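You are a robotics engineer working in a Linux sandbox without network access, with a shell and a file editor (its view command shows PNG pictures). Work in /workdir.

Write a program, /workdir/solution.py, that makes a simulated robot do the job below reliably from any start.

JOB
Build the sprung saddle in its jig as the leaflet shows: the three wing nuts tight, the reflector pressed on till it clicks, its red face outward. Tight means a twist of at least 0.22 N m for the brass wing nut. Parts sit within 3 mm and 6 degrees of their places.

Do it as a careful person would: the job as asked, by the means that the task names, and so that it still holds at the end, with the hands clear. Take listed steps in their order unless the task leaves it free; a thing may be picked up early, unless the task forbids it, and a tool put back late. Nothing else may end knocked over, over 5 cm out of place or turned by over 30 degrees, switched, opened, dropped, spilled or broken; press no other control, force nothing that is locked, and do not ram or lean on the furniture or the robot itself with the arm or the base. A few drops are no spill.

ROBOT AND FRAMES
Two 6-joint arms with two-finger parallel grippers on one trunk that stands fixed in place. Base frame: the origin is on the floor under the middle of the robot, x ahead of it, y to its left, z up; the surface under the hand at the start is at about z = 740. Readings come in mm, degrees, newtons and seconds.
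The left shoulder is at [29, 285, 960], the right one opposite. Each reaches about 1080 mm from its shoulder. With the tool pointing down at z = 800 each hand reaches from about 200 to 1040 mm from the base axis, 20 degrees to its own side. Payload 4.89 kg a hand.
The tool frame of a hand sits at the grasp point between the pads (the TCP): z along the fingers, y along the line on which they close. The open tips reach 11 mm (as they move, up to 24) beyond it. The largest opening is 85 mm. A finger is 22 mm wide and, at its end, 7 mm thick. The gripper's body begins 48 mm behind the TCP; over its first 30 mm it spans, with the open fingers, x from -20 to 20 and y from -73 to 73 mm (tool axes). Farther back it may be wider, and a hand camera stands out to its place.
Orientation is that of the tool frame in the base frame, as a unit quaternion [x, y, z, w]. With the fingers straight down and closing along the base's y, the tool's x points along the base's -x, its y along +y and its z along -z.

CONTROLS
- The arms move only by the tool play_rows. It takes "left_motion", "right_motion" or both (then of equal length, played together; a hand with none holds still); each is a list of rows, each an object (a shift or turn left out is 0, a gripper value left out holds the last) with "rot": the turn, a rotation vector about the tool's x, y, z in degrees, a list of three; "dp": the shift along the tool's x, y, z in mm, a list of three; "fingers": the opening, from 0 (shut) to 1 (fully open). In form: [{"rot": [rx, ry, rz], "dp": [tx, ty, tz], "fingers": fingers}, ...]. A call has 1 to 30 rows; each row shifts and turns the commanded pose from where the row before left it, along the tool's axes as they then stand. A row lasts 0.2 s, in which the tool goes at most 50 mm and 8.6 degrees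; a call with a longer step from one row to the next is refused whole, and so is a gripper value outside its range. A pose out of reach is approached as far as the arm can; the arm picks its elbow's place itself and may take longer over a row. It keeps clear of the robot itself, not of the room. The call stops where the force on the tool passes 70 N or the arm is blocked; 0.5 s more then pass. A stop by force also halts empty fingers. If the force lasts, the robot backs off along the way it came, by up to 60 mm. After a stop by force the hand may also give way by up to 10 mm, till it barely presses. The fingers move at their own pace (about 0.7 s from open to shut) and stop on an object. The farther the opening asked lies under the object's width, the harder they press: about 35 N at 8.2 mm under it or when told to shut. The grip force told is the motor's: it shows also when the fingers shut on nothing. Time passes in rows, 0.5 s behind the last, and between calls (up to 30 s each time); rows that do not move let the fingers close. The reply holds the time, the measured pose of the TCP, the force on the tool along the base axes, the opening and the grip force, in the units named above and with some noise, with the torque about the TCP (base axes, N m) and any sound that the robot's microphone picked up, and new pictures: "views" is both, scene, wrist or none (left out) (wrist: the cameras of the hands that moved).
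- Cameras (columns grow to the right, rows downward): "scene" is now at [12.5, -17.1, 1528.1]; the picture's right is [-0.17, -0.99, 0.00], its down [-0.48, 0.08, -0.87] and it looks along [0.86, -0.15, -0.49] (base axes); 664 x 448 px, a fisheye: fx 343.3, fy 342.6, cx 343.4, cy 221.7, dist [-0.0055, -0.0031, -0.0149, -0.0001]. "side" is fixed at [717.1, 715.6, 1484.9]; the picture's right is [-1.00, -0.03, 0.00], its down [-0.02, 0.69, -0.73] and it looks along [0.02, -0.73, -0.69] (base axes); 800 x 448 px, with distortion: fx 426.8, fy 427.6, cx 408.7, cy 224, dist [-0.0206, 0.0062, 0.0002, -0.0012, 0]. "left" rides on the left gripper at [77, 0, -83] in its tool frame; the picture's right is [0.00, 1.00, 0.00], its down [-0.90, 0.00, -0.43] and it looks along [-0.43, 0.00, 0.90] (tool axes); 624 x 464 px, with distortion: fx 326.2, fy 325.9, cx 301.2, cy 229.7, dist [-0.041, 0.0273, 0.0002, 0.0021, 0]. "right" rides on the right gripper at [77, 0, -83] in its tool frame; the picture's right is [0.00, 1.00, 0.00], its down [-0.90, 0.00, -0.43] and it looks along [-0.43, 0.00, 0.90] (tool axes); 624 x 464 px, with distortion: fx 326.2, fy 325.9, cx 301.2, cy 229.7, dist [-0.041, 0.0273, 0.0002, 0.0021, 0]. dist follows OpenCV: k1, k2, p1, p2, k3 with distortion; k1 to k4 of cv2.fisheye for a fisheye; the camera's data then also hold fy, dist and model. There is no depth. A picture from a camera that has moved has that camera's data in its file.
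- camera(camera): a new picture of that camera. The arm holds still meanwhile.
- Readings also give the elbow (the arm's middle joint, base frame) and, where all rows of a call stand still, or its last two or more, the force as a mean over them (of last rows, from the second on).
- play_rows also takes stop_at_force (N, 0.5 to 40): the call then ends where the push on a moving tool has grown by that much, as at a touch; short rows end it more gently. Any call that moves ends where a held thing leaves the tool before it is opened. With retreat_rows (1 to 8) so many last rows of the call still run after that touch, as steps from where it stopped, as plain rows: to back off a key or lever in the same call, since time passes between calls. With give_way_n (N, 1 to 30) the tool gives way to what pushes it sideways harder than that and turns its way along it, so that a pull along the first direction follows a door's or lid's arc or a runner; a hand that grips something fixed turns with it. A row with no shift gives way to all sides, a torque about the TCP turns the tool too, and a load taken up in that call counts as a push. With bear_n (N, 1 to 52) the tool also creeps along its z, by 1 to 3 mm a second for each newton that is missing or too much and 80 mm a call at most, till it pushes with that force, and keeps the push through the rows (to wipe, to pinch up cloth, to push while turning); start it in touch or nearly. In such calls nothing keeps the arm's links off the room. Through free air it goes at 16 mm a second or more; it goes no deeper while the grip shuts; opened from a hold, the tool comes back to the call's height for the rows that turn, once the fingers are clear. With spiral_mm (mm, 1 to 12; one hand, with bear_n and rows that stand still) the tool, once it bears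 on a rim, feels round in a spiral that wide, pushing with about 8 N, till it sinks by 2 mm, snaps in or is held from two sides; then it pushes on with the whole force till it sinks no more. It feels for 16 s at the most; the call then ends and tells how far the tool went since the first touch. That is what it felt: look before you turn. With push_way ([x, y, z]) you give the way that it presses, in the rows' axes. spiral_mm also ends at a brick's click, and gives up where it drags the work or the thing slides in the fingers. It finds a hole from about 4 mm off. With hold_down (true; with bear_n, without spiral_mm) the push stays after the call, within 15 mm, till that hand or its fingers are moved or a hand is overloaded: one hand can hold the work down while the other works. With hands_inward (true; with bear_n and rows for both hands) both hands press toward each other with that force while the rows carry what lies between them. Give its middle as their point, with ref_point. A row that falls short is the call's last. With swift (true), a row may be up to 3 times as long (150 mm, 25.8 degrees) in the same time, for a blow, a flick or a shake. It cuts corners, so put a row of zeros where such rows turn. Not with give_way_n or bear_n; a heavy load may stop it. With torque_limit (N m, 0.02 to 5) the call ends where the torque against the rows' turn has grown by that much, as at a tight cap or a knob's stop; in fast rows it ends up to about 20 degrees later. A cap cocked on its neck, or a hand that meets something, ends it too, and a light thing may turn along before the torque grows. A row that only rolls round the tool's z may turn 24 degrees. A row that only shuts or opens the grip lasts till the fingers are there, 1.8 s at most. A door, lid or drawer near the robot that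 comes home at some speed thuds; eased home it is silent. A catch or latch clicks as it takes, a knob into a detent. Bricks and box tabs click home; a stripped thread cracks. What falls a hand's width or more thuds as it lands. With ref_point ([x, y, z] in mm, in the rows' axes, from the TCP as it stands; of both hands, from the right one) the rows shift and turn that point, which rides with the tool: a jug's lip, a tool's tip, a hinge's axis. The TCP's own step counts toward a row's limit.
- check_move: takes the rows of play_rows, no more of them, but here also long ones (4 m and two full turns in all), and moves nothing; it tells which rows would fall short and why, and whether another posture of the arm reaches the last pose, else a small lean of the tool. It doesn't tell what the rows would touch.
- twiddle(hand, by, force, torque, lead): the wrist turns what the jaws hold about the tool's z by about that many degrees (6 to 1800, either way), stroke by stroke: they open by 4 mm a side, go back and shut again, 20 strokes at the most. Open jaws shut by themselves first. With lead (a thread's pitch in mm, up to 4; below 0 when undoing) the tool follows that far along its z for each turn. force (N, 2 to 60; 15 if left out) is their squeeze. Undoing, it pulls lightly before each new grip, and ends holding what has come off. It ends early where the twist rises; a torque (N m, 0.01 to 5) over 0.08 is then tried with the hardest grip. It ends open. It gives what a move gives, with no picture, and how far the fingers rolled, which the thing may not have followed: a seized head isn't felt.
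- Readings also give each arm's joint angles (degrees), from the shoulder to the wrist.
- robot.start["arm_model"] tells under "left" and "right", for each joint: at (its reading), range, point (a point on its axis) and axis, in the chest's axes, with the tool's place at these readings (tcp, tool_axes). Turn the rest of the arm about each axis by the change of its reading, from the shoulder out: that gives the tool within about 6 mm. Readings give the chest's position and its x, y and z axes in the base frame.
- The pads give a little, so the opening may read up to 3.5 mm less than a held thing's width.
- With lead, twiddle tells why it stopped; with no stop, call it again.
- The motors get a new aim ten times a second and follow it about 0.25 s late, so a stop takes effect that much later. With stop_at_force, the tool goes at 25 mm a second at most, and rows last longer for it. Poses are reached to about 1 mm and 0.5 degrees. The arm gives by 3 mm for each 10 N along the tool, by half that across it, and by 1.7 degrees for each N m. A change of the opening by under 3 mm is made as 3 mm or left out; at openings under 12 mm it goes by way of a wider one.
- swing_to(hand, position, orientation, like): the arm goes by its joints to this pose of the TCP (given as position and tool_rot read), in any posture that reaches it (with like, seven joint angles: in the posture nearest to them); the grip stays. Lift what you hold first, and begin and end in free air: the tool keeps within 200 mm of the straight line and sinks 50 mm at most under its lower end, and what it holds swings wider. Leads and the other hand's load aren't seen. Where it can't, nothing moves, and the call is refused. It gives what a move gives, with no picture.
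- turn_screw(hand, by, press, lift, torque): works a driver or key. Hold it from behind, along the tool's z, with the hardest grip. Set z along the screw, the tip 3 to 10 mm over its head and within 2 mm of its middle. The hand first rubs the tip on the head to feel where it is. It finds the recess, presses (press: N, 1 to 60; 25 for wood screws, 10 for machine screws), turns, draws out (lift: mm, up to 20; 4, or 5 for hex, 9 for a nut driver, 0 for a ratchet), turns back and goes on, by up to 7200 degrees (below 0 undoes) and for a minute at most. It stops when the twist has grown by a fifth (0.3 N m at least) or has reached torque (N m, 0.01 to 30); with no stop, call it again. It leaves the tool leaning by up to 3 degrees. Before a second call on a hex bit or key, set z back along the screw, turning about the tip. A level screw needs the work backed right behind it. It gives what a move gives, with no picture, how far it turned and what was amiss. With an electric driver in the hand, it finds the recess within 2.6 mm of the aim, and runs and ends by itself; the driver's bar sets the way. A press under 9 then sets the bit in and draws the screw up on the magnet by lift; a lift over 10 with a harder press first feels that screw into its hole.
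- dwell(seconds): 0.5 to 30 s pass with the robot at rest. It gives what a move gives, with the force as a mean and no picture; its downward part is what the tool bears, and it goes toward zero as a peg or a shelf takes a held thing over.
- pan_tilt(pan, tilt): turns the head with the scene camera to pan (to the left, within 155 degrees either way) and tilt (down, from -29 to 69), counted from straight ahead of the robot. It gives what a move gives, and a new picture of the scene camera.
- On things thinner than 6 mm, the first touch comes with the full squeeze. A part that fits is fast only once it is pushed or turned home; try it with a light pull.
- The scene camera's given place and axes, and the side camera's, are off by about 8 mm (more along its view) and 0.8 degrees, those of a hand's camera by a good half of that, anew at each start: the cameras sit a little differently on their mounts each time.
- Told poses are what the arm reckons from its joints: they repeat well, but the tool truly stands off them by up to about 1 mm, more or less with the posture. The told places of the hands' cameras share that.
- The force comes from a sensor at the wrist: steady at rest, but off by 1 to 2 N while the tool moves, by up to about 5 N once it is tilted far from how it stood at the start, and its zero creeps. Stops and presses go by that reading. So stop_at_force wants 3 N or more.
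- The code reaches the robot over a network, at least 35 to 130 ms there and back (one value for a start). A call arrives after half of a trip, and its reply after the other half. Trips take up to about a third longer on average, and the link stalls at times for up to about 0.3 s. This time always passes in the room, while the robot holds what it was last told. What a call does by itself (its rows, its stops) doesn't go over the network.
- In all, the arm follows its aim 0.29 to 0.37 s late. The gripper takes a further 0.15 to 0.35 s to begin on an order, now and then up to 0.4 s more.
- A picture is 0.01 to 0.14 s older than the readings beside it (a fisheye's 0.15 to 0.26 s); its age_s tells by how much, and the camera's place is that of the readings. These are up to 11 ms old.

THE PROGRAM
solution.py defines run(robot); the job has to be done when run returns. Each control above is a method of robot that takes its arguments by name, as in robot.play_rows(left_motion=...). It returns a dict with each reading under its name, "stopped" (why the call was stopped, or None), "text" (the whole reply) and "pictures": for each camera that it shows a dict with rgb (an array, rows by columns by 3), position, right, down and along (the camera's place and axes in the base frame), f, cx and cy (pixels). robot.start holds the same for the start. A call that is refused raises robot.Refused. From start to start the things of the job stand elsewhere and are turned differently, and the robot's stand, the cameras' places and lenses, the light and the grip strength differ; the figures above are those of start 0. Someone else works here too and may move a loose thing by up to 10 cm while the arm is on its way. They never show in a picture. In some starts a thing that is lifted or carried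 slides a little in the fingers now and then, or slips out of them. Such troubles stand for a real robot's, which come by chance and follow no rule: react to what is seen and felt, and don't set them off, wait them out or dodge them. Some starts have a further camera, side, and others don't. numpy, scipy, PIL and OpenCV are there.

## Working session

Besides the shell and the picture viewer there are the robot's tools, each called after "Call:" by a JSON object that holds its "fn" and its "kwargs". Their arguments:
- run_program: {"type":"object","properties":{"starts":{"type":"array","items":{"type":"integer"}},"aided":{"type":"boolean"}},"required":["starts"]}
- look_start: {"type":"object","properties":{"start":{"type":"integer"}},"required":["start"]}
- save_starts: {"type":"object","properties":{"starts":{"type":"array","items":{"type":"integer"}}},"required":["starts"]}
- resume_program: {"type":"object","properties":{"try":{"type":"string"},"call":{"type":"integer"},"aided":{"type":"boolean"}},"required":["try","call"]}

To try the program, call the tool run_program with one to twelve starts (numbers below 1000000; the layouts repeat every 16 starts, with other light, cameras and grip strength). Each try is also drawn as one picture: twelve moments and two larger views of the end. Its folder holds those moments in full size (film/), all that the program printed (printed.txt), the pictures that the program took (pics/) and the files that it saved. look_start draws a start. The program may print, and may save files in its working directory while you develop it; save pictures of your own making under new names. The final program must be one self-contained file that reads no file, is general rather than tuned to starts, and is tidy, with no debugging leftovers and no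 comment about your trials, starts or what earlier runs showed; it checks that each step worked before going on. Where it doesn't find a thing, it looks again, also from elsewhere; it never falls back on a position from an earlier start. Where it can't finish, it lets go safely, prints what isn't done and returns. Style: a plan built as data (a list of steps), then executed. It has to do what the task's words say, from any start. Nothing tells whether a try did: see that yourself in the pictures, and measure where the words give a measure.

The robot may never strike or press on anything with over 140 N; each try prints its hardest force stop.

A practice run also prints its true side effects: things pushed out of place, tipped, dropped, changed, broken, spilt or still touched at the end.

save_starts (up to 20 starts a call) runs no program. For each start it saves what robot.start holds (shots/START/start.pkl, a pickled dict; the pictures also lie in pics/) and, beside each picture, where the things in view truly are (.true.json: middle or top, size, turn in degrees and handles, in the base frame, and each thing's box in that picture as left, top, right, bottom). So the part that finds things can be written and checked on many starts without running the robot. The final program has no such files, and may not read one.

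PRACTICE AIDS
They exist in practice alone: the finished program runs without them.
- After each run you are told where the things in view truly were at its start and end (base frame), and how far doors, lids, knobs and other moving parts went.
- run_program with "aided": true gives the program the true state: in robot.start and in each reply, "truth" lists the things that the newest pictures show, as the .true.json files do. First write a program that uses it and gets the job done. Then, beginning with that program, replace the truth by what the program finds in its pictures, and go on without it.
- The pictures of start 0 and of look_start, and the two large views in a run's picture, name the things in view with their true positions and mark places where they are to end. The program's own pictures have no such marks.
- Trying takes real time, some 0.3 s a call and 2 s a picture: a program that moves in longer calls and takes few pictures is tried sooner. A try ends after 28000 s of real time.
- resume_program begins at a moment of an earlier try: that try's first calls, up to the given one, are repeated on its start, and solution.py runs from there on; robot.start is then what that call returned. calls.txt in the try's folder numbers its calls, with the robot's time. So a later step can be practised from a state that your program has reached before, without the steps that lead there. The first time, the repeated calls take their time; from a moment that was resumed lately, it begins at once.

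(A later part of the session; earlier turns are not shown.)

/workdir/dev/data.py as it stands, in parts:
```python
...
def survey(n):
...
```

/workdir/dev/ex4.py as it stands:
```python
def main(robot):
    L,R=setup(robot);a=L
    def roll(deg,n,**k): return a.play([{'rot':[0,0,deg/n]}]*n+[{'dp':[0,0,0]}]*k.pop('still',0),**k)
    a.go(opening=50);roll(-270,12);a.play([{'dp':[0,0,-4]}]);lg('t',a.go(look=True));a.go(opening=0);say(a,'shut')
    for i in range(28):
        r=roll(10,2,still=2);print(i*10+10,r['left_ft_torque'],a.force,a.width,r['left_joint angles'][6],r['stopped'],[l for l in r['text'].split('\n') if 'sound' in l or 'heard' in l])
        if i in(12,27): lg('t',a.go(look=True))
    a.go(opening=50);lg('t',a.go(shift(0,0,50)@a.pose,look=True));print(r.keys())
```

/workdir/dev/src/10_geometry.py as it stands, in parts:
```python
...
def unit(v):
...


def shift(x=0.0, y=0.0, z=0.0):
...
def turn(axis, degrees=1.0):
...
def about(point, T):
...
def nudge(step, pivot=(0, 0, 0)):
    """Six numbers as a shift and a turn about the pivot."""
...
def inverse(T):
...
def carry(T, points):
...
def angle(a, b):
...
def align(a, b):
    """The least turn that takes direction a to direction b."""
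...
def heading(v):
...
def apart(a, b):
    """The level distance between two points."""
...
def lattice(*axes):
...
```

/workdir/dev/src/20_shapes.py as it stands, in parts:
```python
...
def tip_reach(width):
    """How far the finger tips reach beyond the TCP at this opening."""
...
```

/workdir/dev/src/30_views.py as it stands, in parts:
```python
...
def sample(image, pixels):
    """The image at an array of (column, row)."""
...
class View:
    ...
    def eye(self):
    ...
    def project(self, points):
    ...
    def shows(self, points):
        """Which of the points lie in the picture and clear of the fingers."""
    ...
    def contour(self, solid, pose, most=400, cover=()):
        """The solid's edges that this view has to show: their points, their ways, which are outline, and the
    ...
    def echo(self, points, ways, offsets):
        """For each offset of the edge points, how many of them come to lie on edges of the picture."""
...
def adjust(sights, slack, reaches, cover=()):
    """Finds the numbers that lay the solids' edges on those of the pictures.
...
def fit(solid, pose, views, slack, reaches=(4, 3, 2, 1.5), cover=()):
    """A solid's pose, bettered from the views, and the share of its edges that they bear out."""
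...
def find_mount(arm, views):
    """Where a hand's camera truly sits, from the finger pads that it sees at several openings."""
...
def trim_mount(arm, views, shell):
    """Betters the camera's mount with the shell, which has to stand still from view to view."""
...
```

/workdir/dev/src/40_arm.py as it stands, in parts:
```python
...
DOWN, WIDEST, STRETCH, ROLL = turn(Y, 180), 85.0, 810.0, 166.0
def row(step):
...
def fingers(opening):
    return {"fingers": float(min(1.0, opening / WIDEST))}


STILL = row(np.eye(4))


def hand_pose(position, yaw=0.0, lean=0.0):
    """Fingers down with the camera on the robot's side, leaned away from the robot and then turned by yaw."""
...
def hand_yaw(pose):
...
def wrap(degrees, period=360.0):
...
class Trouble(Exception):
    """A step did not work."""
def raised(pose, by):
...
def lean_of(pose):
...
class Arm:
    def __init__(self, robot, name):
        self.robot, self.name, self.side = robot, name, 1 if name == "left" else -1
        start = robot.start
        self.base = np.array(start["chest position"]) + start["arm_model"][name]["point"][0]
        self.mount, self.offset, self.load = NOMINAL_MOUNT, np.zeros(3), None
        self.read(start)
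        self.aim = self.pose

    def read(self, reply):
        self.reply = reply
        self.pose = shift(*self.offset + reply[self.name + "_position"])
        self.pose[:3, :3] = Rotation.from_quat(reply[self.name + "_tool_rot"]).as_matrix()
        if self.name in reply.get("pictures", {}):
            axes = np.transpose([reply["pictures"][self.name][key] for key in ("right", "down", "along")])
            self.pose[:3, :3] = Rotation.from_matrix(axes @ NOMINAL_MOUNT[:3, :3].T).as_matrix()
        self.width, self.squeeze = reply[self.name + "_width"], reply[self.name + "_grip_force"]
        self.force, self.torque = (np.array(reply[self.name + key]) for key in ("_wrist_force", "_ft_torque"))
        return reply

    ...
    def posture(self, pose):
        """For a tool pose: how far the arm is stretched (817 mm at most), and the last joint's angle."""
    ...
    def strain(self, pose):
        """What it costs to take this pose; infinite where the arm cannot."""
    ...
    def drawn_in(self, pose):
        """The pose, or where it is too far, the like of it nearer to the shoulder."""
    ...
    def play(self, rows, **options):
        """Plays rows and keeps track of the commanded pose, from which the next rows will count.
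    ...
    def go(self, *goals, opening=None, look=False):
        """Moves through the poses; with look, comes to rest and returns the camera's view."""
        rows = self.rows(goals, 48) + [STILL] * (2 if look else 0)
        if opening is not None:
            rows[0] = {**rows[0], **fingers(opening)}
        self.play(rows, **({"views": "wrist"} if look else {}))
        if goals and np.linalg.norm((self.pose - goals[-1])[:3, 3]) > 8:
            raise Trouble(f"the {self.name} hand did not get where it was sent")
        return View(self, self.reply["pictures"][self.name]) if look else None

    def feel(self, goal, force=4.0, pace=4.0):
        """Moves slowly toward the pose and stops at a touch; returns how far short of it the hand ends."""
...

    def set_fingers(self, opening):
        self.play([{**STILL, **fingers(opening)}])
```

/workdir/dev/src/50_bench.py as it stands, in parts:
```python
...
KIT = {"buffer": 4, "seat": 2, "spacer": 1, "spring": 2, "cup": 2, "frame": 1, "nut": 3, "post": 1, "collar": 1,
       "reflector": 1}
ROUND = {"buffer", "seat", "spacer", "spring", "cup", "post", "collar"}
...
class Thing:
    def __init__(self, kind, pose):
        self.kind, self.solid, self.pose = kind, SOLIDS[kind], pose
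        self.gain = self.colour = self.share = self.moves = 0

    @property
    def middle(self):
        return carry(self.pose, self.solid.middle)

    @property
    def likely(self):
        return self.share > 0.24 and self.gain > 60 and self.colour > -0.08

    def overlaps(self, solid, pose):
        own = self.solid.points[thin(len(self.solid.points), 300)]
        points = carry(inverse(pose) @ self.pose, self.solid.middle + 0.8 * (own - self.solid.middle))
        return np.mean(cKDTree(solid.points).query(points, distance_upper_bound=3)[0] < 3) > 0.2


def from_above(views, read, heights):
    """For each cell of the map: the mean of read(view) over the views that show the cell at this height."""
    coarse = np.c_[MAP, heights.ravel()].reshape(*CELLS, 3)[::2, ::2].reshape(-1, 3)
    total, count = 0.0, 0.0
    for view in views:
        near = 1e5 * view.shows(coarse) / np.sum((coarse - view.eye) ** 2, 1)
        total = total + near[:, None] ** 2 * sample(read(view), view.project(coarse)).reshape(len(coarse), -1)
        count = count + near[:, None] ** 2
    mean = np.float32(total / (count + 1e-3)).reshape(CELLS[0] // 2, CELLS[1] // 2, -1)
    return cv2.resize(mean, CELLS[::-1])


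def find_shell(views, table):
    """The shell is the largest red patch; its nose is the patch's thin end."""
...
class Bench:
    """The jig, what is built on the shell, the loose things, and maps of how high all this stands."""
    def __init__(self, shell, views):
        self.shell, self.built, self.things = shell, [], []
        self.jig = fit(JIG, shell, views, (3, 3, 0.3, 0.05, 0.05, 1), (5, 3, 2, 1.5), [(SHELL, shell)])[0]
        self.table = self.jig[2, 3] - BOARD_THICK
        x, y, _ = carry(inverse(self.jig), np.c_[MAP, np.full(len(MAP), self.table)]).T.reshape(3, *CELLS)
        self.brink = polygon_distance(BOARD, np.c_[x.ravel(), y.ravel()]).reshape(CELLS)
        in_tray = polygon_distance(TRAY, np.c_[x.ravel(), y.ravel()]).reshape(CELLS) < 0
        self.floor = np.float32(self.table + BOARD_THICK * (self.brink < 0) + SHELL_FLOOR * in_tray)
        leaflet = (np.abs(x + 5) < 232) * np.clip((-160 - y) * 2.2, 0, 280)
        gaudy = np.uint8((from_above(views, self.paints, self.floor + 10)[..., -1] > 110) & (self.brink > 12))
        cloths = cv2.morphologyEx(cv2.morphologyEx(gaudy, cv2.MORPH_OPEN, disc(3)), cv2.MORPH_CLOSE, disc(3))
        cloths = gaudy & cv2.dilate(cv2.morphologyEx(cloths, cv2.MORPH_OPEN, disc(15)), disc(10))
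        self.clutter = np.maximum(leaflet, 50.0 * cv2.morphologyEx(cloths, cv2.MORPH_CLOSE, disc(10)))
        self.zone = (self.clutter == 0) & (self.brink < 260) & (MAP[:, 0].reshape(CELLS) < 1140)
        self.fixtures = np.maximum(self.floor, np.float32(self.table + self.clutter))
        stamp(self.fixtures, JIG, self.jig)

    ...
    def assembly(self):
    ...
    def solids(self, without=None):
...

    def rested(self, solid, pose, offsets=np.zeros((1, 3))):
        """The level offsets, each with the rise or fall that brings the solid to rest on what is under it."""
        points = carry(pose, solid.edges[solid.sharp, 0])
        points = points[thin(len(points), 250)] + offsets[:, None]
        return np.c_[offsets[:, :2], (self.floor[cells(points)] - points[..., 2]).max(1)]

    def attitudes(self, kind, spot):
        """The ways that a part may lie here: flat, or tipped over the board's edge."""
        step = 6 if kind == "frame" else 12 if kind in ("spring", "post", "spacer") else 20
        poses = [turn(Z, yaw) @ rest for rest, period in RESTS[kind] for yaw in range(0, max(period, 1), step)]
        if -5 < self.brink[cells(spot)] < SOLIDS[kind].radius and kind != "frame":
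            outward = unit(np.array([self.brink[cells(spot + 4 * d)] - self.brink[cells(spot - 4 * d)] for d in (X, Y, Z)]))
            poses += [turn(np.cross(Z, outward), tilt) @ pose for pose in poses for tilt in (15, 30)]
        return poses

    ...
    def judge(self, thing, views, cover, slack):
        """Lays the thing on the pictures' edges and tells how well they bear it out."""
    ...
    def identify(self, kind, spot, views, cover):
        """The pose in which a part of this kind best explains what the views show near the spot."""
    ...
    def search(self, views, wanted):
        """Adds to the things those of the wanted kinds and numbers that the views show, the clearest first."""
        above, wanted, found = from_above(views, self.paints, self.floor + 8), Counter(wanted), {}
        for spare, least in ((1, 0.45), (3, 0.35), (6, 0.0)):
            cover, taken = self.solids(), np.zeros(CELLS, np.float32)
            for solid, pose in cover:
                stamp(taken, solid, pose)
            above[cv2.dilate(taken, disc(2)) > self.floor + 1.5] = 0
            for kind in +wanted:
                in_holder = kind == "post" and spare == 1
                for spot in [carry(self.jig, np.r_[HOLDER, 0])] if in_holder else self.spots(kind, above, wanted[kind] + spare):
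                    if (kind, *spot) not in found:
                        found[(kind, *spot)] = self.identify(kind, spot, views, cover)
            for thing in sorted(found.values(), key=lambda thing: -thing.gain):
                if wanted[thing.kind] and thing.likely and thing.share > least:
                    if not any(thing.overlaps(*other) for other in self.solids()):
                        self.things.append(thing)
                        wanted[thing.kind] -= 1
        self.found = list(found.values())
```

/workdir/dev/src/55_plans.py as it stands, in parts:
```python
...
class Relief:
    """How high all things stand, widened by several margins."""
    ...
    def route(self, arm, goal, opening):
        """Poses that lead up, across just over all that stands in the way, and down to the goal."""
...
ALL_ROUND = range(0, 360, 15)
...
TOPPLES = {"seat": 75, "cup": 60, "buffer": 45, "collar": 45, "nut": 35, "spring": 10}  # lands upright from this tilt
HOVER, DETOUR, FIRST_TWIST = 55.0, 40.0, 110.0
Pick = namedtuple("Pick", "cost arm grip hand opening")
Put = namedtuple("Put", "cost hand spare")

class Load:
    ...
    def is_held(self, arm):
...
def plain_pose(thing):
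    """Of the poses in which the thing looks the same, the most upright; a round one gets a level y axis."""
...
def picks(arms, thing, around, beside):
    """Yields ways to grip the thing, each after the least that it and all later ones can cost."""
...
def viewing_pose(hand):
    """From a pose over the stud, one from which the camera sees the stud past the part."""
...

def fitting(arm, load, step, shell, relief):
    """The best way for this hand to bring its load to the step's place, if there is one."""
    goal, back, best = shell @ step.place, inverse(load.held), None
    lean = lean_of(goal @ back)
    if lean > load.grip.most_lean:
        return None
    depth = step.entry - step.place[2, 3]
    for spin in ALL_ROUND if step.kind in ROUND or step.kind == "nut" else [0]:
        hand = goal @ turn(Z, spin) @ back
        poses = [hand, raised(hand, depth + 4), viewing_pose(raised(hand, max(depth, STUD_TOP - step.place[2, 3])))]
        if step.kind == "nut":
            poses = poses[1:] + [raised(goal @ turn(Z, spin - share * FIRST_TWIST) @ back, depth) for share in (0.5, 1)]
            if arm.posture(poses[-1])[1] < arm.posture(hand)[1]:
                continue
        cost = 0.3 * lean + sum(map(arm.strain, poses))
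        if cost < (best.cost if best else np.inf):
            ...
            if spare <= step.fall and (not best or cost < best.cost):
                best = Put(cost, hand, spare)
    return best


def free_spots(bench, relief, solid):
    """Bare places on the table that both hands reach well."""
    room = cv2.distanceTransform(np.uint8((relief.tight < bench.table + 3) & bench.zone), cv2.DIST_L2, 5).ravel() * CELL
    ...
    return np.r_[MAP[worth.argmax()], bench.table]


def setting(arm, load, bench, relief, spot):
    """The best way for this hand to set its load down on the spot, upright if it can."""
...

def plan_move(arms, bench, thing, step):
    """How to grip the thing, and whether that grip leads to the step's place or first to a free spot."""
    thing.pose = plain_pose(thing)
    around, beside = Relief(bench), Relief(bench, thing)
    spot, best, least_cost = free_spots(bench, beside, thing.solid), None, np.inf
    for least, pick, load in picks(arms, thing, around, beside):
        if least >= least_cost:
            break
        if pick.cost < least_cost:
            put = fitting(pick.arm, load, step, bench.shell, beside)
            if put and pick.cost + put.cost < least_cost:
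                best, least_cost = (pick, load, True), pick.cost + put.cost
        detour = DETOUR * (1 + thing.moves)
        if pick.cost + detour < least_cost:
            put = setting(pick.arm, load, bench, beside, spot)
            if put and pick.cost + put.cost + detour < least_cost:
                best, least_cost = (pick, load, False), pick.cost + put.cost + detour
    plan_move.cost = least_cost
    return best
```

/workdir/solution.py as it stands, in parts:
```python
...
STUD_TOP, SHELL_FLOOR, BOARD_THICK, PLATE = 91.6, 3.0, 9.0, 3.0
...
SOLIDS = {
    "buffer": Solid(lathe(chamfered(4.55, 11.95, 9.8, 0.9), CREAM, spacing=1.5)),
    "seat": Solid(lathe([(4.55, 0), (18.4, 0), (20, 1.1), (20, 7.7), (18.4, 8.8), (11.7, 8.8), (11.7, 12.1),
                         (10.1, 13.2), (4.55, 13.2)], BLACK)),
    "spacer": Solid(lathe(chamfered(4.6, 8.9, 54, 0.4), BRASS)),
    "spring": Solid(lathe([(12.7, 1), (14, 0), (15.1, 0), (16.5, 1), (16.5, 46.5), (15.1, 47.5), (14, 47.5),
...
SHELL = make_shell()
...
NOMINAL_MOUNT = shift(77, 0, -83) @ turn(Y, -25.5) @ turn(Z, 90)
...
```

```bash
cd /workdir; python - <<'E'
import re
def sub(f,a,b,n=1):
    s=open(f).read(); assert a in s,(f,a); open(f,'w').write(s.replace(a,b) if n==0 else s.replace(a,b,n))
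B='dev/src/50_bench.py'
sub(B,'''    @property
    def likely(self):''','''    @property
    def spot(self):
        return self.pose[:3, 3] if self.kind == "frame" else self.middle

    @property
    def likely(self):''')
sub(B,'''        self.shell, self.built, self.things = shell, [], []''','''        self.shell, self.built, self.things = shell, [], []''')
sub(B,'''    def rested(self''','''    def missing(self):
        return Counter(KIT) - Counter([kind for kind, _ in self.built] + [thing.kind for thing in self.things])

    def rested(self''')
sub(B,'''    def attitudes(self''','''    def settle(self, thing, most):
        """Lays a thing flat that is tilted by at most so many degrees; tells whether it did."""
        up = thing.pose[2, :3]
        flat = unit(up * [1, 1, 0]) if thing.kind in ROUND and abs(up[2]) < 0.3 else np.eye(3)[np.abs(up).argmax()]
        flat = thing.pose[:3, :3] @ flat * np.sign(flat @ up)
        if angle(flat, Z) > most or thing.kind == "nut" and up[2] < 0.5:
            return False
        thing.pose = about(thing.middle, align(flat, Z)) @ thing.pose
        rise = self.rested(thing.solid, thing.pose)[0]
        thing.pose = shift(*rise * (abs(rise[2]) < 1 + most / 4)) @ thing.pose
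        return True

    def attitudes(self''')
sub(B,'''                        wanted[thing.kind] -= 1
        self.found = list(found.values())
''','''                        wanted[thing.kind] -= 1
''')
P='dev/src/55_plans.py'
sub(P,'''Put = namedtuple("Put", "cost hand spare")''','''Put = namedtuple("Put", "cost hand spare spin")
Move = namedtuple("Move", "cost pick load direct")''')
sub(P,'''def fitting(arm, load, step, shell, relief):
    """The best way for this hand to bring its load to the step's place, if there is one."""
    goal, back, best = shell @ step.place, inverse(load.held), None''','''def fitting(arm, load, step, shell, relief, spins=ALL_ROUND):
    """The best way for this hand to bring its load to the step's place, if there is one."""
    goal, back, best = shell @ step.place, inverse(load.held), None''')
sub(P,'''for spin in ALL_ROUND if step.kind in ROUND or step.kind == "nut" else [0]:''','''for spin in spins if step.kind in ROUND or step.kind == "nut" else [0]:''')
sub(P,'''                best = Put(cost, hand, spare)
    return best


def free''','''                best = Put(cost, hand, spare, spin)
    return best


def free''')
sub(P,'best = Put(cost, hand, spare)','best = Put(cost, hand, spare, yaw)')
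s=open(P).read();i=s.index('def plan_move')
s=s[:i]+'''def plan_move(arms, bench, thing, step):
    """How to grip the thing, and whether that grip leads to the step's place or first to a free spot."""
    thing.pose = plain_pose(thing)
    around, beside = Relief(bench), Relief(bench, thing)
    spot, detour = free_spots(bench, beside, thing.solid), DETOUR * (1 + thing.moves)
    best = Move(np.inf, None, None, False)
    for least, pick, load in picks(arms, thing, around, beside):
        if least >= best.cost:
            break
        put = pick.cost < best.cost and fitting(pick.arm, load, step, bench.shell, beside)
        if put and pick.cost + put.cost < best.cost:
            best = Move(pick.cost + put.cost, pick, load, True)
        put = pick.cost + detour < best.cost and setting(pick.arm, load, bench, beside, spot)
        if put and pick.cost + put.cost + detour < best.cost:
            best = Move(pick.cost + put.cost + detour, pick, load, False)
    return best
'''
s=s.replace('free_spots','free_spot').replace('"""Bare places on the table that both hands reach well."""','"""A bare place on the table that both hands reach well."""')
open(P,'w').write(s)
A='dev/src/40_arm.py'
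sub(A,'''    def set_fingers(self, opening):
        self.play([{**STILL, **fingers(opening)}])''','''    def set_fingers(self, opening):
        self.play([fingers(opening)])''')
sub(A,'''    return {"fingers": float(min(1.0, opening / WIDEST))}


STILL = row(np.eye(4))
''','''    return {**STILL, "fingers": float(min(1.0, opening / WIDEST))}


def rolls(degrees, pace, pitch=0.0):
    """Rows that roll the tool about its z, following a thread of this pitch."""
    count = int(abs(degrees) / pace) + 1
    return [row(turn(Z, degrees / count) @ shift(z=pitch * degrees / count / 360))] * count


STILL = row(np.eye(4))
''')
sub(A,"rows[0] = {**rows[0], **fingers(opening)}","rows[0] = {**fingers(opening), **rows[0]}")
E
cat > dev/src/60_work.py <<'E'


# ---------------------------------------------------------------- doing the steps

TABLE, ATTEMPTS = 740.0, 6
PITCH, TIGHT, WING_ROOM, STROKE_END, PRESS = 1.25, 0.5, 52.0, 15.0, 28.0
HOST_SLACK = {"frame": (1.5, 1.5, 0.5, 0.1, 0.1, 1), "post": (1.5, 1.5, 0.5, 1, 1, 0.1)}
PECKS = [(0, 0), (0, 0), (1.6, 0), (-1.6, 0), (0, 1.6), (0, -1.6), (3.2, 0), (-3.2, 0)]


def gaze(point, yaw, distance=70.0, lean=10.0):
    """A hand pose whose camera sees the point aslant, ahead of the fingers."""
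    return hand_pose(point, yaw, lean) @ shift(distance / 3, 0, -distance)


def stance(arm, point, ahead):
    """The most upright pose in which the arm has the point on its tool's axis, so far ahead of the TCP."""
    poses = [hand_pose(point, heading(point - arm.base), lean) @ shift(z=-ahead) for lean in range(31)]
    return next((pose for pose in poses if arm.strain(raised(pose, 25)) < np.inf), poses[-1])


def slot_evidence(pose, views):
    """By how much the reflector's foot is darker at the slot than beside it, above zero for a slot."""
    inside, beside = (carry(pose, lattice([-0.7, 0, 0.7], ys, [0])) for ys in (range(-5, 6), (-17, -15, -13, 13, 15, 17)))
    views = [view for view in views if angle(view.eye - pose[:3, 3], -pose[:3, 2]) < 68 and view.shows(beside).all()]
    shades = [[sample(view.rgb, view.project(points)).mean() + 5 for points in (beside, inside)] for view in views]
    return sum(np.log(plain / slot) - 0.15 for plain, slot in shades)


class Fitter:
    def __init__(self, robot):
        self.arms = [Arm(robot, name) for name in ("left", "right")]
        self.bench, self.busy, self.lost = None, self.arms[0], None

    # ---- moving about

    def rest(self, arm):
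        pose = hand_pose((440, 540 * arm.side, 1000))
        if apart(arm.aim[:3, 3], pose[:3, 3]) > 10:
            arm.go(*Relief(self.bench).route(arm, pose, arm.width) if self.bench else [pose])

    def travel(self, arm, goal, opening=None, look=False):
        """Brings a hand to a pose over all that is in the way, with the other one at rest."""
        if arm is not self.busy:
            self.rest(self.busy)
            self.busy = arm
        way = Relief(self.bench).route(arm, goal, opening or arm.width) if self.bench else [goal]
        return arm.go(*way, opening=opening, look=look)

    def view_from(self, arm, pose, opening=WIDEST):
        """A view from this pose, or from the nearest one that is clear and within reach."""
        pose, relief = arm.drawn_in(pose), self.bench and Relief(self.bench)
        while relief and relief.rise(arm, pose, opening) > -15:
            pose = arm.drawn_in(raised(pose, 5))
        return self.travel(arm, pose, opening, look=True)

    # ---- finding things

    def calibrate(self, arm):
        """Finds the shell and where the arm's camera truly sits; returns the shell's pose and the views."""
        views = []
        for x in (590, 700, 500):
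            views += [self.view_from(arm, hand_pose((x, arm.side * y, 1000)), opening)
                      for y, opening in ((450, 85), (290, 30), (130, 55))]
            shell = find_mount(arm, views) > 0.2 and find_shell(views, TABLE)
            if isinstance(shell, np.ndarray):
                break
        else:
            raise Trouble("the saddle's shell is not in sight")
        close = [self.view_from(arm, hand_pose(shell[:3, 3] + (x, arm.side * y, 170), yaw), opening)
                 for x, y, yaw, opening in ((-90, 90, 0, 85), (20, 60, 0, 30), (-20, 20, 60, 55), (-20, -20, -60, 85))]
        shell = fit(SHELL, shell, close, (5, 5, 5, 0.2, 0.2, 2), (6, 4, 3, 2))[0]
        trim_mount(arm, views + close, shell)
        return fit(SHELL, shell, close, (3, 3, 3, 0.05, 0.05, 1))[0], views + close

    def sweep(self, arm, spots, yaw=0):
        return [self.view_from(arm, hand_pose((x, arm.side * y, 970), yaw * arm.side)) for x, y in spots]

    def survey(self):
        """Finds the jig and the parts, with both hands' cameras brought to agree."""
        views, shells = [], []
        self.rest(self.arms[1])
        for arm in self.arms:
            shell, own = self.calibrate(arm)
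            own += self.sweep(arm, ((850, 190), (850, 430), (720, 430)))
            shells.append(shell)
            arm.offset = (shells[0] - shell)[:3, 3]
            for view in own:
                view.hand = shift(*arm.offset) @ view.hand
            arm.pose, arm.aim = (shift(*arm.offset) @ pose for pose in (arm.pose, arm.aim))
            views += own
        self.bench = Bench(shells[0], views)
        self.bench.search(views, KIT)

    def take_stock(self):
        """Looks for the parts that are missing: first round where one was lost, then all over the bench."""
        if self.lost is not None and self.bench.missing():
            spot, self.lost = np.r_[self.lost[:2], self.bench.table], None
            views = [self.view_from(self.busy, gaze(spot + (x, y, 0), yaw, 170, 0))
                     for x, y, yaw in ((-50, 50, -20), (-50, -50, 20), (60, 0, 0))]
            self.bench.search(views, self.bench.missing())
        for yaw, lag in ((0, 0), (25, 50)):
            for arm in sorted(self.arms, key=lambda arm: arm is not self.busy):
                if self.bench.missing():
                    spots = np.array([(560, 420), (560, 110), (720, 260), (850, 110), (850, 420)]) - lag
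                    self.bench.search(self.sweep(arm, spots, yaw), self.bench.missing())

    def inspect(self, pick, thing):
        """Looks closely at a thing on the way to it and betters its pose; tells whether it is still there."""
        arm, bench, hover = pick.arm, self.bench, self.hover(pick, thing)
        side = np.copysign(70, (arm.aim - hover)[:3, 3] @ hover[:3, 1])
        views = [self.view_from(arm, pose, pick.opening) for pose in (raised(hover @ shift(y=side), 20), hover)]
        cover = bench.solids(thing)
        seen = max(bench.judge(Thing(thing.kind, thing.pose), views, cover, (3, 3, 1, 4, 4, 8)),
                   bench.identify(thing.kind, thing.spot, views, cover), key=lambda seen: seen.gain)
        if not seen.likely:
            bench.things.remove(thing)
            self.lost = thing.middle
            return False
        if bench.settle(seen, 120 / seen.solid.radius):
            bench.judge(seen, views, cover, (2, 2, 0.1, 0.1, 0.1, 4))
        thing.pose = seen.pose
        if thing.kind == "reflector":
            self.find_slot(arm, thing, views)
        return True

    def find_slot(self, arm, thing, views):
        """A reflector looks the same upside down but for the slot in its foot."""
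        poses = [thing.pose, thing.pose @ about(thing.solid.middle, turn(X, 180))]
        for pose in poses if abs(thing.pose[2, 2]) < 0.7 else []:
            gazes = [gaze(pose[:3, 3], heading(pose[:3, 2]) + off) for off in (0, 20, -20, 40, -40)]
            gazes = [pose for pose in gazes if arm.strain(pose) < np.inf]
            views += [self.view_from(arm, pose) for pose in gazes[:1]]
        thing.pose = max(poses, key=lambda pose: slot_evidence(fit(thing.solid, pose, views, (1, 1, 1, 1, 1, 1))[0], views))

    def refit_shell(self, views, cover=()):
        cover = [*cover, *self.bench.assembly()[1:]]
        self.bench.shell = fit(SHELL, self.bench.shell, views, (2, 2, 0.4, 0.05, 0.05, 0.5), cover=cover)[0]

    def sight(self, arm, step):
        """The pose of the step's part if it is seen on its place or stuck above it, else None."""
        solid, views, yaw = SOLIDS[step.kind], [], np.clip(hand_yaw(arm.aim), -30, 30)
        rises = np.arange(-1, step.entry - step.place[2, 3] + 2, 0.5)
        for off in (0, -np.copysign(50, yaw)):
            views.append(self.view_from(arm, gaze(carry(self.bench.shell @ step.place, solid.middle), yaw + off)))
            self.refit_shell(views, [(solid, self.bench.shell @ step.place)])
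            goal, cover, tries = self.bench.shell @ step.place, self.bench.assembly(), []
            for spin in range(0, 180, 10) if step.kind == "nut" else [0]:
                pose = goal @ turn(Z, spin)
                votes = sum(view.echo(*view.contour(solid, pose, 150, cover)[:2], np.outer(rises, Z)) for view in views)
                votes = votes * (1 - 0.01 * np.minimum(rises, 15))
                tries.append((votes.max(), raised(pose, rises[votes.argmax()])))
            pose, share = fit(solid, max(tries, key=lambda t: t[0])[1], views, (0.6, 0.6, 2, 1, 1, 5), cover=cover)
            if share > 0.3:
                return pose
        return None

    # ---- taking and leaving parts

    @staticmethod
    def hover(pick, thing):
        top = carry(thing.pose, thing.solid.points)[:, 2].max()
        return raised(pick.hand, max(HOVER, top + 50 - pick.hand[2, 3]))

    def choose(self, step):
        """The best move with a part for this step; one that sticks on the step's place comes first."""
        self.take_stock()
        things = [thing for thing in self.bench.things if thing.kind == step.kind]
        things = [thing for thing in things if apart(thing.spot, (self.bench.shell @ step.place)[:3, 3]) < 12] or things
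        moves = [move for move in (plan_move(self.arms, self.bench, thing, step) for thing in things) if move.pick]
        if not moves:
            raise Trouble(f"no {step.kind} is {'within reach' if things else 'in sight'}")
        return min(moves, key=lambda move: move.cost)

    def fetch(self, step):
        """Takes a part in a grip that leads to the step's place, by way of the table if need be."""
        for _ in range(8):
            move = self.choose(step)
            arm, thing = move.pick.arm, move.load.thing
            if self.inspect(move.pick, thing):
                move = plan_move([arm], self.bench, thing, step)
                if move.pick:
                    self.grip(move.pick, move.load)
                    if move.direct:
                        return arm
                    self.set_down(arm)
        raise Trouble(f"no grip on a {step.kind} was found")

    def grip(self, pick, load):
        arm, thing = pick.arm, load.thing
        self.travel(arm, self.hover(pick, thing), pick.opening)
        if arm.feel(pick.hand, 5, 5) > 3:
            raise Trouble(f"the fingers met something beside the {thing.kind}")
        arm.set_fingers(pick.grip.asked)
        if not load.is_held(arm):
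            raise Trouble(f"the fingers did not close on the {thing.kind}")
        load.held = shift(*inverse(arm.pose)[:3] @ pick.hand[:, 3] * (1, 0, 1)) @ load.held
        self.bench.things.remove(thing)
        arm.load = load

    def refit_load(self, arm, view, along=0.6):
        """Finds how the load sits in the fingers, in which it may have slid and turned."""
        load, solid, cover = arm.load, arm.load.thing.solid, self.bench.solids()

        def tried(held, slack):
            def place(x):
                return nudge(x, carry(held, solid.middle)) @ held
            x, share = adjust([(view, solid, lambda x: view.hand @ place(x))], slack, (7, 5, 3, 2, 1.5, 1.5), cover)
            return share, place(x)
        best = tried(load.held, (2, 1, along, 0.5, 2, 2))
        if best[0] < 0.4:
            slides, tries = np.outer(np.arange(-12, 13), unit(view.hand[2, :3] * (1, 0, 1))), []
            for swing in range(-24, 25, 4):
                held = about(tip_reach(arm.width) * Z - 8 * Z, turn(Y, swing)) @ load.held
                votes = view.echo(*view.contour(solid, view.hand @ held, 150)[:2], slides @ view.hand[:3, :3].T)
                tries.append((votes.max(), shift(*slides[votes.argmax()]) @ held))
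            other = tried(max(tries, key=lambda t: t[0])[1], (2, 1, 2, 0.5, 3, 2))
            best = other if other[0] > best[0] + 0.08 else best
        load.held = best[1]

    def let_go(self, arm, room=10):
        load, arm.load = arm.load, None
        arm.set_fingers(max(arm.width, load.grip.width if load else 0) + room)
        arm.go(raised(arm.aim, 30))

    def set_down(self, arm):
        """Leaves the load on a free spot of the table, upright if it can."""
        load, bench, relief = arm.load, self.bench, Relief(self.bench)
        thing, spot = load.thing, free_spot(bench, relief, load.thing.solid)
        for look in (True, False):
            put = setting(arm, load, bench, relief, spot)
            if not put:
                raise Trouble(f"there is no way to set the {thing.kind} down")
            view = self.travel(arm, raised(put.hand, 35), look=look)
            if look:
                self.refit_load(arm, view)
        arm.feel(raised(put.hand, put.spare or -5), 3, 3)
        thing.pose, thing.moves = arm.pose @ load.held, thing.moves + 1
        bench.settle(thing, TOPPLES.get(thing.kind, 0) + 5)
        bench.things.append(thing)
        self.let_go(arm, 14)

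    # ---- fitting parts

    def line_up(self, arm, step, view):
        """Where the load has to go, as this view shows the shell and the part that takes it."""
        cover = [(arm.load.thing.solid, view.hand @ arm.load.held)]
        self.refit_shell([view], cover)
        if step.host == "shell":
            return self.bench.shell @ step.place
        place = dict(self.bench.built)[step.host]
        cover += [(solid, pose) for solid, pose in self.bench.assembly() if solid is not SOLIDS[step.host]]
        host = fit(SOLIDS[step.host], self.bench.shell @ place, [view], HOST_SLACK[step.host], (8, 6, 4, 3, 2, 1.5), cover)[0]
        return host @ inverse(place) @ step.place

    def insert(self, arm, step):
        """Brings the load over its place, lowers it by sight and touch, and lets it go there."""
        load, relief, spins = arm.load, Relief(self.bench), ALL_ROUND
        entry, top = (height - step.place[2, 3] for height in (step.entry, max(step.entry, STUD_TOP)))
        for peck in PECKS:
            for look in (True, False):
                put = fitting(arm, load, step, self.bench.shell, relief, spins)
                if not put:
                    raise Trouble(f"the {step.kind} sits askew in the fingers")
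                if look:
                    view, spins = self.travel(arm, viewing_pose(raised(put.hand, top)), look=True), [put.spin]
                    self.refit_load(arm, view)
            aside = shift(*put.hand[:2, :2] @ peck)
            goal = aside @ self.line_up(arm, step, view) @ turn(Z, put.spin)

            def hand(height):
                return goal @ shift(z=height) @ inverse(load.held)
            arm.go(hand(top + 6))
            arm.feel(hand(put.spare or -4), 4, 4)
            height = (inverse(goal) @ arm.pose @ load.held)[2, 3]
            if height < entry - (0 if step.finish == "screw" else 2.5):
                if step.finish != "screw" or self.catch_thread(arm):
                    return self.let_go(arm)
            elif height > entry - 1:
                load.held = shift(*np.clip(entry - height, -6, 6) * arm.pose[2, :3]) @ load.held
            arm.go(hand(top + 6))
        raise Trouble(f"the {step.kind} does not go on")

    @staticmethod
    def catch_thread(arm):
        """Gives the nut its first turn under a light push; tells whether it then stands a light pull."""
        held, count = arm.load.held, 14
        rows = [row(held @ turn(Z, -FIRST_TWIST / count) @ inverse(held))] * count
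        arm.play(rows, bear_n=4, push_way=(-held[:3, 2]).tolist())
        low = arm.pose
        if not arm.feel(raised(low, 5), 6, 1):
            return False
        arm.go(low)
        return True

    def screw(self, arm, step, pose):
        """Runs the nut down in half turns and tightens it."""
        x, y, seat = (self.bench.shell @ step.place)[:3, 3]

        def hand(foot, roll):
            upright = stance(arm, np.array([x, y, max(foot, seat + 0.8) + 6]), tip_reach(19) - 3)
            return upright @ turn(Z, roll - arm.posture(upright)[1])
        foot = pose[2, 3]
        roll = wrap(heading(hand(foot, 0)[:3, :3].T @ pose[:3, 0]) - STROKE_END + 90, 180) + STROKE_END - 90
        self.travel(arm, raised(hand(foot, roll), 25), WING_ROOM)
        if arm.feel(hand(foot, roll), 5, 5) > 3:
            raise Trouble("the fingers met something beside the nut")
        idle = arm.torque[2]
        arm.set_fingers(0)
        for _ in range(30):
            if not 16 < arm.width < 40:
                raise Trouble("the fingers did not close on the nut")
            if arm.play(rolls(STROKE_END - roll, 21, PITCH), torque_limit=0.15):
                for _ in range(14):
                    arm.play(rolls(8, 5) + [STILL] * 2, torque_limit=1.5)
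                    if arm.torque[2] - idle > TIGHT:
                        return self.let_go(arm, 32)
            reached = arm.posture(arm.aim)[1]
            foot -= PITCH * (reached - roll) / 360
            roll = reached - 180 * ((reached + ROLL + 2) // 180)
            arm.play([fingers(WING_ROOM)] + arm.rows([hand(foot, reached)], 48) + rolls(roll - reached, 23) + [STILL, fingers(0)])
        raise Trouble("the nut does not get tight")

    def click(self, arm, step, pose):
        """Presses the reflector home with the shut fingers."""
        hand = stance(arm, carry(pose, SOLIDS["reflector"].high[2] * Z), tip_reach(0))
        self.travel(arm, raised(hand, 20), 0.01)
        if not 2 < arm.feel(raised(hand, -6), 4, 3) < 10:
            raise Trouble("the fingers did not meet the reflector's top")
        idle = arm.force[2] - 2
        while "snap" not in arm.reply.get("heard", "") and arm.force[2] - idle < PRESS:
            if arm.aim[2, 3] < hand[2, 3] - 25:
                raise Trouble("the reflector gives way")
            arm.play(arm.rows([raised(arm.aim, -2)], 48) + [STILL] * 2)
        arm.go(raised(hand, 30))

    def secure(self, step):
        """Looks whether the step's part is on its place and makes it fast; tells whether it is home."""
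        goal = self.bench.shell @ step.place
        arm = self.busy if step.finish == "release" else min(self.arms, key=lambda arm: (
            round(lean_of(stance(arm, goal[:3, 3] + 6 * Z, 22)) / 3), arm is not self.busy))
        pose = self.sight(arm, step)
        if pose is not None and (step.finish == "screw" or step.finish == "click" and pose[2, 3] < goal[2, 3] + 8):
            getattr(self, step.finish)(arm, step, pose)
            pose = self.sight(arm, step)
        if pose is not None and pose[2, 3] > goal[2, 3] + 2.5:
            if step.finish == "screw":
                raise Trouble("the nut is not all the way down")
            self.bench.things.append(Thing(step.kind, pose))
            return False
        return pose is not None

    def recover(self, trouble):
        """Leaves what the busy hand holds in a safe place and brings the hand clear."""
        print("Trouble:", trouble)
        arm = self.busy
        try:
            if arm.load and arm.load.is_held(arm) and not arm.feel(raised(arm.pose, 25), 8, 4):
                return self.set_down(arm)
        except Trouble as further:
            print("Trouble:", further)
        self.lost = arm.pose[:3, 3]
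        self.let_go(arm, 20)

    def perform(self, step):
        """Carries out a step, over again where it fails, till its part is seen to be home."""
        actions = [lambda: self.insert(self.fetch(step), step), lambda: self.secure(step)]
        action = 0
        for _ in range(2 * ATTEMPTS):
            try:
                if actions[action]():
                    return self.bench.built.append((step.kind, step.place))
                action = 1 - action
            except Trouble as trouble:
                self.recover(trouble)
                action = 1
        raise Trouble(f"{ATTEMPTS} attempts failed")


def run(robot):
    fitter, to_do = Fitter(robot), list(PLAN)
    try:
        fitter.survey()
        while to_do:
            fitter.perform(to_do[0])
            print("Done:", to_do.pop(0).name)
    except Trouble as trouble:
        print(f"Stopped ({trouble}). Not done:", "; ".join(step.name for step in to_do))
    fitter.rest(fitter.busy)
E
python - <<'E'
exec(open('/workdir/dev/lib.py').read())
class R: pass
r=R();r.start=pickle.load(open('/workdir/shots/0/start.pkl','rb'));a=Arm(r,'left')
p=a.pose;print(a.posture(p),a.posture(p@turn(Z,10)),a.base)
for P in [(440,540,1000)]: print(a.posture(hand_pose(P)))
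E
```

```text
(np.float64(605.9195816309646), np.float64(-13.054451779049481)) (np.float64(605.9195816309646), np.float64(-3.05445177904948)) [ 60.2 420.  960. ]
(np.float64(394.2004762838419), np.float64(37.0407281963111))
```

```bash
cd /workdir; df -h . | tail -1; python - <<'E'
def sub(f,a,b):
    s=open(f).read(); assert a in s,(f,a); open(f,'w').write(s.replace(a,b,1))
A='dev/src/40_arm.py';W='dev/src/60_work.py'
sub(A,"self.mount, self.offset, self.load = NOMINAL_MOUNT, np.zeros(3), None","self.mount, self.offset, self.load, self.heard = NOMINAL_MOUNT, np.zeros(3), None, \"\"")
sub(A,"        self.reply = reply\n","        self.reply, self.heard = reply, self.heard + str(reply.get(\"heard\", \"\"))\n")
sub(W,'''        while "snap" not in arm.reply.get("heard", "") and arm.force[2] - idle < PRESS:
            if arm.aim[2, 3] < hand[2, 3] - 25:
                raise Trouble("the reflector gives way")
''','''        while not any("snap" in each.heard for each in self.arms):
            if arm.force[2] - idle > PRESS or arm.aim[2, 3] < hand[2, 3] - 25:
                raise Trouble("the reflector does not click")
''')
sub(W,"15.0, 28.0","15.0, 36.0")
E
cat > dev/tail.py <<'E'


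# ---- development only
import pickle, sys, zlib, base64, traceback, time as _time
np.set_printoptions(precision=2, suppress=True, linewidth=200)
_LOG, _SNAP, _TR, _NOW = [], [], [], {"t": 0, "n": 0, "truth": None}
def _t(*a): _TR.append(f"{_NOW['t']:6.1f} c{_NOW['n']:<4d}" + " ".join(str(round(x, 2)) if isinstance(x, float) else str(x) for x in a))
def _wrap(owner, name, before=None, after=None):
    get = (lambda: owner[name]) if isinstance(owner, dict) else (lambda: getattr(owner, name))
    f = get()
    def g(*a, **k):
        if before: before(*a, **k)
        r = f(*a, **k)
        if after: after(r, *a, **k)
        return r
    if isinstance(owner, dict): owner[name] = g
    else: setattr(owner, name, staticmethod(g) if isinstance(owner.__dict__[name], staticmethod) else g)
def _read(r, a, reply):
    if reply["time_s"] != _NOW["t"]: _NOW["n"] += 1
    _NOW["t"] = reply["time_s"]
    if reply.get("pictures"): _NOW["truth"] = reply.get("truth")
    if reply.get("heard"): _t("   HEARD", reply["heard"])
    if reply["stopped"] and "grew" not in reply["stopped"]: _t("   STOP", reply["stopped"][:130])
_wrap(Arm, "read", after=_read)
def _view(r, v, arm, pic):
    st = [f.name for f in traceback.extract_stack() if hasattr(Fitter, f.name) and f.name not in ("travel", "view_from", "__init__")]
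    v.k = len(_LOG); b = _NOW.get("F") and _NOW["F"].bench
    _LOG.append(dict(tag=st[-1], arm=arm.name, pic={k: x for k, x in pic.items() if k != "rgb"}, view=v, t=_NOW["t"], truth=_NOW["truth"],
                     load=arm.load and (arm.load.thing.kind, arm.load.held), shell=b and b.shell, built=b and len(b.built),
                     things=b and [(t.kind, t.pose) for t in b.things]))
_wrap(View, "__init__", after=_view)
def _adj(r, sights, *a, **k):
    st = [f.name for f in traceback.extract_stack()]
    who = [n for n in st if hasattr(Fitter, n) or n in ("identify", "search", "find_shell")][-1]
    if who not in ("identify", "search", "find_shell", "__init__"): _t("     fit", who, "v%d" % sights[-1][0].k, r[0], float(r[1]))
_wrap(globals(), "adjust", after=_adj)
def _d(t): return f"{t.kind} {t.middle.round(1)} tilt {angle(t.pose[:3,2],Z):.0f}"
def _mv(m): return "none" if not m.pick else f"{m.pick.arm.name} {_d(m.load.thing)} cost {m.cost:.0f} direct {m.direct} lean {lean_of(m.pick.hand):.0f} yaw {hand_yaw(m.pick.hand):.0f} open {m.pick.opening:.0f}"
def _tru(kind, p):
    T = _NOW["truth"]; T = T.get("things", T) if isinstance(T, dict) else T
    c = [np.array(t["centre"]) for t in T or [] if kind in t["name"] and "centre" in t]
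    return (p - min(c, key=lambda q: np.linalg.norm(q - p))).round(1) if c else ""
_wrap(Fitter, "choose", after=lambda r, *a: _t("  choose", _mv(r)))
_wrap(Fitter, "inspect", after=lambda r, s, p, t: _t("  inspect", r, _d(t), _tru(t.kind, t.middle)))
_wrap(Fitter, "grip", before=lambda s, p, l: _t("  grip", _mv(Move(p.cost, p, l, "?"))), after=lambda r, s, p, l: _t("   gripped", p.arm.width, p.arm.squeeze, p.arm.force, (p.arm.pose - p.hand)[:3, 3]))
_wrap(Fitter, "refit_load", after=lambda r, s, a, v: _t("   held", a.width, a.squeeze, _tru(a.load.thing.kind, carry(v.hand @ a.load.held, a.load.thing.solid.middle))))
_wrap(Fitter, "sight", after=lambda r, s, a, st: _t("  sight", None if r is None else (r - s.bench.shell @ st.place)[:3, 3]))
_wrap(Fitter, "set_down", before=lambda s, a: _t("  set_down"))
_wrap(Fitter, "recover", before=lambda s, tr: _t("  TROUBLE", tr))
_wrap(Fitter, "take_stock", before=lambda s: s.bench.missing() and _t("  MISSING", dict(s.bench.missing())))
_wrap(Bench, "search", after=lambda r, b, v, w: _t("  search", dict(w), "left", dict(b.missing()), "" if len(w) > 3 else [_d(t) + " %.2f" % t.share for t in b.things[-2:]]))
_wrap(Arm, "feel", after=lambda r, a, g, *x: _t("    feel short", float(r), "F", a.force, "w", a.width, "lean %.0f" % lean_of(g), "at", a.pose[:3, 3].round(1)))
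_wrap(Arm, "play", after=lambda r, a, rows, **o: ("torque_limit" in o or "bear_n" in o) and _t("    twist", r, a.pose[:3, 3].round(1), "F", a.force, "M", a.torque, "w", a.width, "j", a.reply[a.name + "_joint angles"][6]))
_wrap(globals(), "slot_evidence", after=lambda r, p, v: _t("    slot", float(r), p[:3, 2]))
def _snap(s, step):
    b = s.bench; _t("==", step.name)
    _SNAP.append(dict(n=_NOW["n"], t=_NOW["t"], arms=[(a.mount, a.offset, a.aim) for a in s.arms], busy=s.arms.index(s.busy), shell=b.shell, jig=b.jig,
                      clutter=zlib.compress(np.uint16(b.clutter).tobytes()), built=len(b.built), things=[(t.kind, t.pose, t.moves) for t in b.things]))
_wrap(Fitter, "perform", before=_snap)
_wrap(Fitter, "__init__", after=lambda r, s, robot: _NOW.update(F=s))
def _bench(S):
    G = globals(); keep = G["fit"], G["from_above"]
    G["fit"], G["from_above"] = (lambda *a: (S["jig"],)), (lambda *a: np.zeros((*CELLS, 9)))
    b = Bench(S["shell"], []); G["fit"], G["from_above"] = keep
    b.clutter = np.frombuffer(zlib.decompress(S["clutter"]), np.uint16).reshape(CELLS).astype(float)
    b.zone &= b.clutter == 0; b.fixtures = np.maximum(b.fixtures, np.float32(b.table + b.clutter))
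    b.built = [(s.kind, s.place) for s in PLAN[:S["built"]]]
    for k, p, m in S["things"]: b.things.append(Thing(k, p)); b.things[-1].moves = m
    return b
if _RESUME:
    _S = pickle.loads(base64.b64decode(_RESUME))
    def _survey(s):
        s.bench = _bench(_S); s.busy = s.arms[_S["busy"]]; _NOW["n"] = _S["n"]
        for a, (m, o, aim) in zip(s.arms, _S["arms"]): a.mount, a.offset = m, o; a.read(a.reply); a.aim = aim
    Fitter.survey = _survey
_run, _print = run, print
def print(*a):
    if a[0] != "Done:": _print(f"{_NOW['t']:.0f}", *a)
def run(robot):
    global PLAN
    whole = PLAN
    if _RESUME:
        _mk = _bench(_S); globals()["_bench"] = lambda S: _mk
    PLAN = whole[_S["built"] if _RESUME else 0:_UPTO]
    try: _run(robot)
    except Exception: _print(traceback.format_exc()[-1200:]); _t(traceback.format_exc())
    finally:
        for l in _LOG:
            v = l.pop("view"); l.update(pose=v.hand, width=v.width, mount=v.arm.mount)
        pickle.dump(dict(views=_LOG, snaps=_SNAP), open("log.pkl", "wb")); open("trace.txt", "w").write("\n".join(_TR) + "\n")
        _print("end", _NOW["t"], "built", _NOW["F"].bench and len(_NOW["F"].bench.built), "pictures", len(_LOG), "cpu %.0f" % _time.process_time())
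E
cat > dev/mk.py <<'E'
# mk.py [upto] [run step]: builds solution.py with the development tail
import sys,glob,pickle,base64
upto=int(sys.argv[1]) if len(sys.argv)>1 else 18;res=None
if len(sys.argv)>2:
    S=[s for s in pickle.load(open(glob.glob(f'/workdir/runs/{sys.argv[2]}*/log.pkl')[0],'rb'))['snaps'] if s['built']==int(sys.argv[3])][0]
    res=base64.b64encode(pickle.dumps(S)).decode();print('resume at call',S['n'],'t',S['t'])
src=''.join(open(f).read() for f in sorted(glob.glob('/workdir/dev/src/*.py')))
open('/workdir/solution.py','w').write(src+f'\n_RESUME, _UPTO = {res!r}, {upto}\n'+open('/workdir/dev/tail.py').read())
E
cat > dev/fake.py <<'E'
# a kinematic stand-in that replays nothing: only to catch typos before a real try
import sys;sys.path.insert(0,'/workdir')
import solution
print('import ok')
E
python dev/mk.py 4; python dev/fake.py; python -m pyflakes solution.py 2>&1 | head
```

```text
/dev/vda        252G  2.3G   79G   3% /
import ok
python3.13: No module named pyflakes
```

Call:
{"fn": "run_program", "kwargs": {"starts": [2,7], "aided": true}}

```text
start 2: the program ran to its end; ended at 199 s after 70 calls; force stops 0; side effects: none; picture: runs/016_start2/film.png
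truly, at the start (base frame, mm): rubber spring seat middle [578.0, -284.0, 746.0], turned 91.0 degrees; coil spring middle [855.0, -243.0, 773.0], turned 23.0 degrees; spring cup middle [954.0, -31.0, 755.0], turned -29.0 degrees; rubber spring seat middle [773.0, -493.0, 746.0], turned -105.0 degrees; coil spring middle [792.0, -430.0, 773.0], turned 179.0 degrees; spring cup middle [806.0, -312.0, 755.0], turned -177.0 degrees; cream rubber buffer middle [710.0, 136.0, 754.0], turned -55.0 degrees; cream rubber buffer middle [629.0, 303.0, 745.0], turned 125.0 degrees; cream rubber buffer middle [760.0, 161.0, 754.0], turned -172.0 degrees; cream rubber buffer middle [780.0, 204.0, 754.0], turned -169.0 degrees; brass nose spacer middle [802.0, 346.0, 776.0], turned -86.0 degrees; black saddle frame middle [902.0, 229.0, 766.0], turned -90.0 degrees; seat post middle [735.0, 305.0, 801.0], turned -90.0 degrees; red post collar middle [625.0, 162.0, 747.0], turned -32.0 degrees; brass wing nut middle [718.0, -389.0, 760.0], turned 33.0 degrees; brass wing nut middle [884.0, -404.0, 760.0], turned 106.0 degrees
truly, at the end (base frame, mm): rubber spring seat middle [874.0, -107.0, 758.0], turned 31.0 degrees; coil spring middle [855.0, -243.0, 773.0], turned 23.0 degrees; spring cup middle [954.0, -31.0, 755.0], turned -29.0 degrees; rubber spring seat middle [784.0, -108.0, 758.0], turned -31.0 degrees; coil spring middle [792.0, -430.0, 773.0], turned 179.0 degrees; spring cup middle [806.0, -312.0, 755.0], turned -177.0 degrees; cream rubber buffer middle [830.0, 41.0, 757.0], turned -52.0 degrees; cream rubber buffer middle [629.0, 303.0, 745.0], turned 125.0 degrees; cream rubber buffer middle [760.0, 161.0, 754.0], turned -172.0 degrees; cream rubber buffer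 middle [780.0, 204.0, 754.0], turned -169.0 degrees; brass nose spacer middle [830.0, 41.0, 789.0], turned -98.0 degrees; black saddle frame middle [902.0, 229.0, 766.0], turned -90.0 degrees; seat post middle [735.0, 305.0, 801.0], turned -90.0 degrees; red post collar middle [625.0, 162.0, 747.0], turned -32.0 degrees; brass wing nut middle [718.0, -389.0, 760.0], turned 33.0 degrees; brass wing nut middle [884.0, -404.0, 760.0], turned 106.0 degrees
end 198.5 built 4 pictures 36 cpu 39

start 7: the program ran to its end; ended at 188 s after 70 calls; force stops 0; side effects: none; picture: runs/016_start7/film.png
truly, at the start (base frame, mm): rubber spring seat middle [585.0, -255.0, 746.0], turned 146.0 degrees; coil spring middle [944.0, -206.0, 773.0], turned 115.0 degrees; spring cup middle [878.0, -196.0, 755.0], turned 33.0 degrees; rubber spring seat middle [697.0, -196.0, 755.0], turned -35.0 degrees; coil spring middle [963.0, -325.0, 773.0], turned 76.0 degrees; spring cup middle [841.0, -383.0, 755.0], turned -158.0 degrees; cream rubber buffer middle [744.0, 183.0, 754.0], turned -84.0 degrees; cream rubber buffer middle [739.0, 313.0, 754.0], turned -73.0 degrees; cream rubber buffer middle [788.0, 185.0, 754.0], turned -90.0 degrees; cream rubber buffer middle [810.0, 396.0, 754.0], turned 63.0 degrees; brass nose spacer middle [800.0, 355.0, 776.0], turned -90.0 degrees; black saddle frame middle [902.0, 279.0, 766.0], turned -90.0 degrees; seat post middle [735.0, 355.0, 801.0], turned -90.0 degrees; red post collar middle [568.0, 283.0, 747.0], turned 50.0 degrees; brass wing nut middle [777.0, -197.0, 760.0], turned -63.0 degrees; brass wing nut middle [959.0, -270.0, 760.0], turned 161.0 degrees
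truly, at the end (base frame, mm): rubber spring seat middle [784.0, -59.0, 758.0], turned 159.0 degrees; coil spring middle [944.0, -206.0, 773.0], turned 115.0 degrees; spring cup middle [878.0, -196.0, 755.0], turned 33.0 degrees; rubber spring seat middle [874.0, -58.0, 758.0], turned -20.0 degrees; coil spring middle [963.0, -325.0, 773.0], turned 76.0 degrees; spring cup middle [841.0, -383.0, 755.0], turned -158.0 degrees; cream rubber buffer middle [829.0, 90.0, 757.0], turned -98.0 degrees; cream rubber buffer middle [739.0, 313.0, 754.0], turned -73.0 degrees; cream rubber buffer middle [788.0, 185.0, 754.0], turned -90.0 degrees; cream rubber buffer middle [810.0, 396.0, 754.0], turned 63.0 degrees; brass nose spacer middle [829.0, 90.0, 789.0], turned -91.0 degrees; black saddle frame middle [902.0, 279.0, 766.0], turned -90.0 degrees; seat post middle [735.0, 355.0, 801.0], turned -90.0 degrees; red post collar middle [568.0, 283.0, 747.0], turned 50.0 degrees; brass wing nut middle [777.0, -197.0, 760.0], turned -63.0 degrees; brass wing nut middle [959.0, -270.0, 760.0], turned 161.0 degrees
end 187.5 built 4 pictures 36 cpu 37
```

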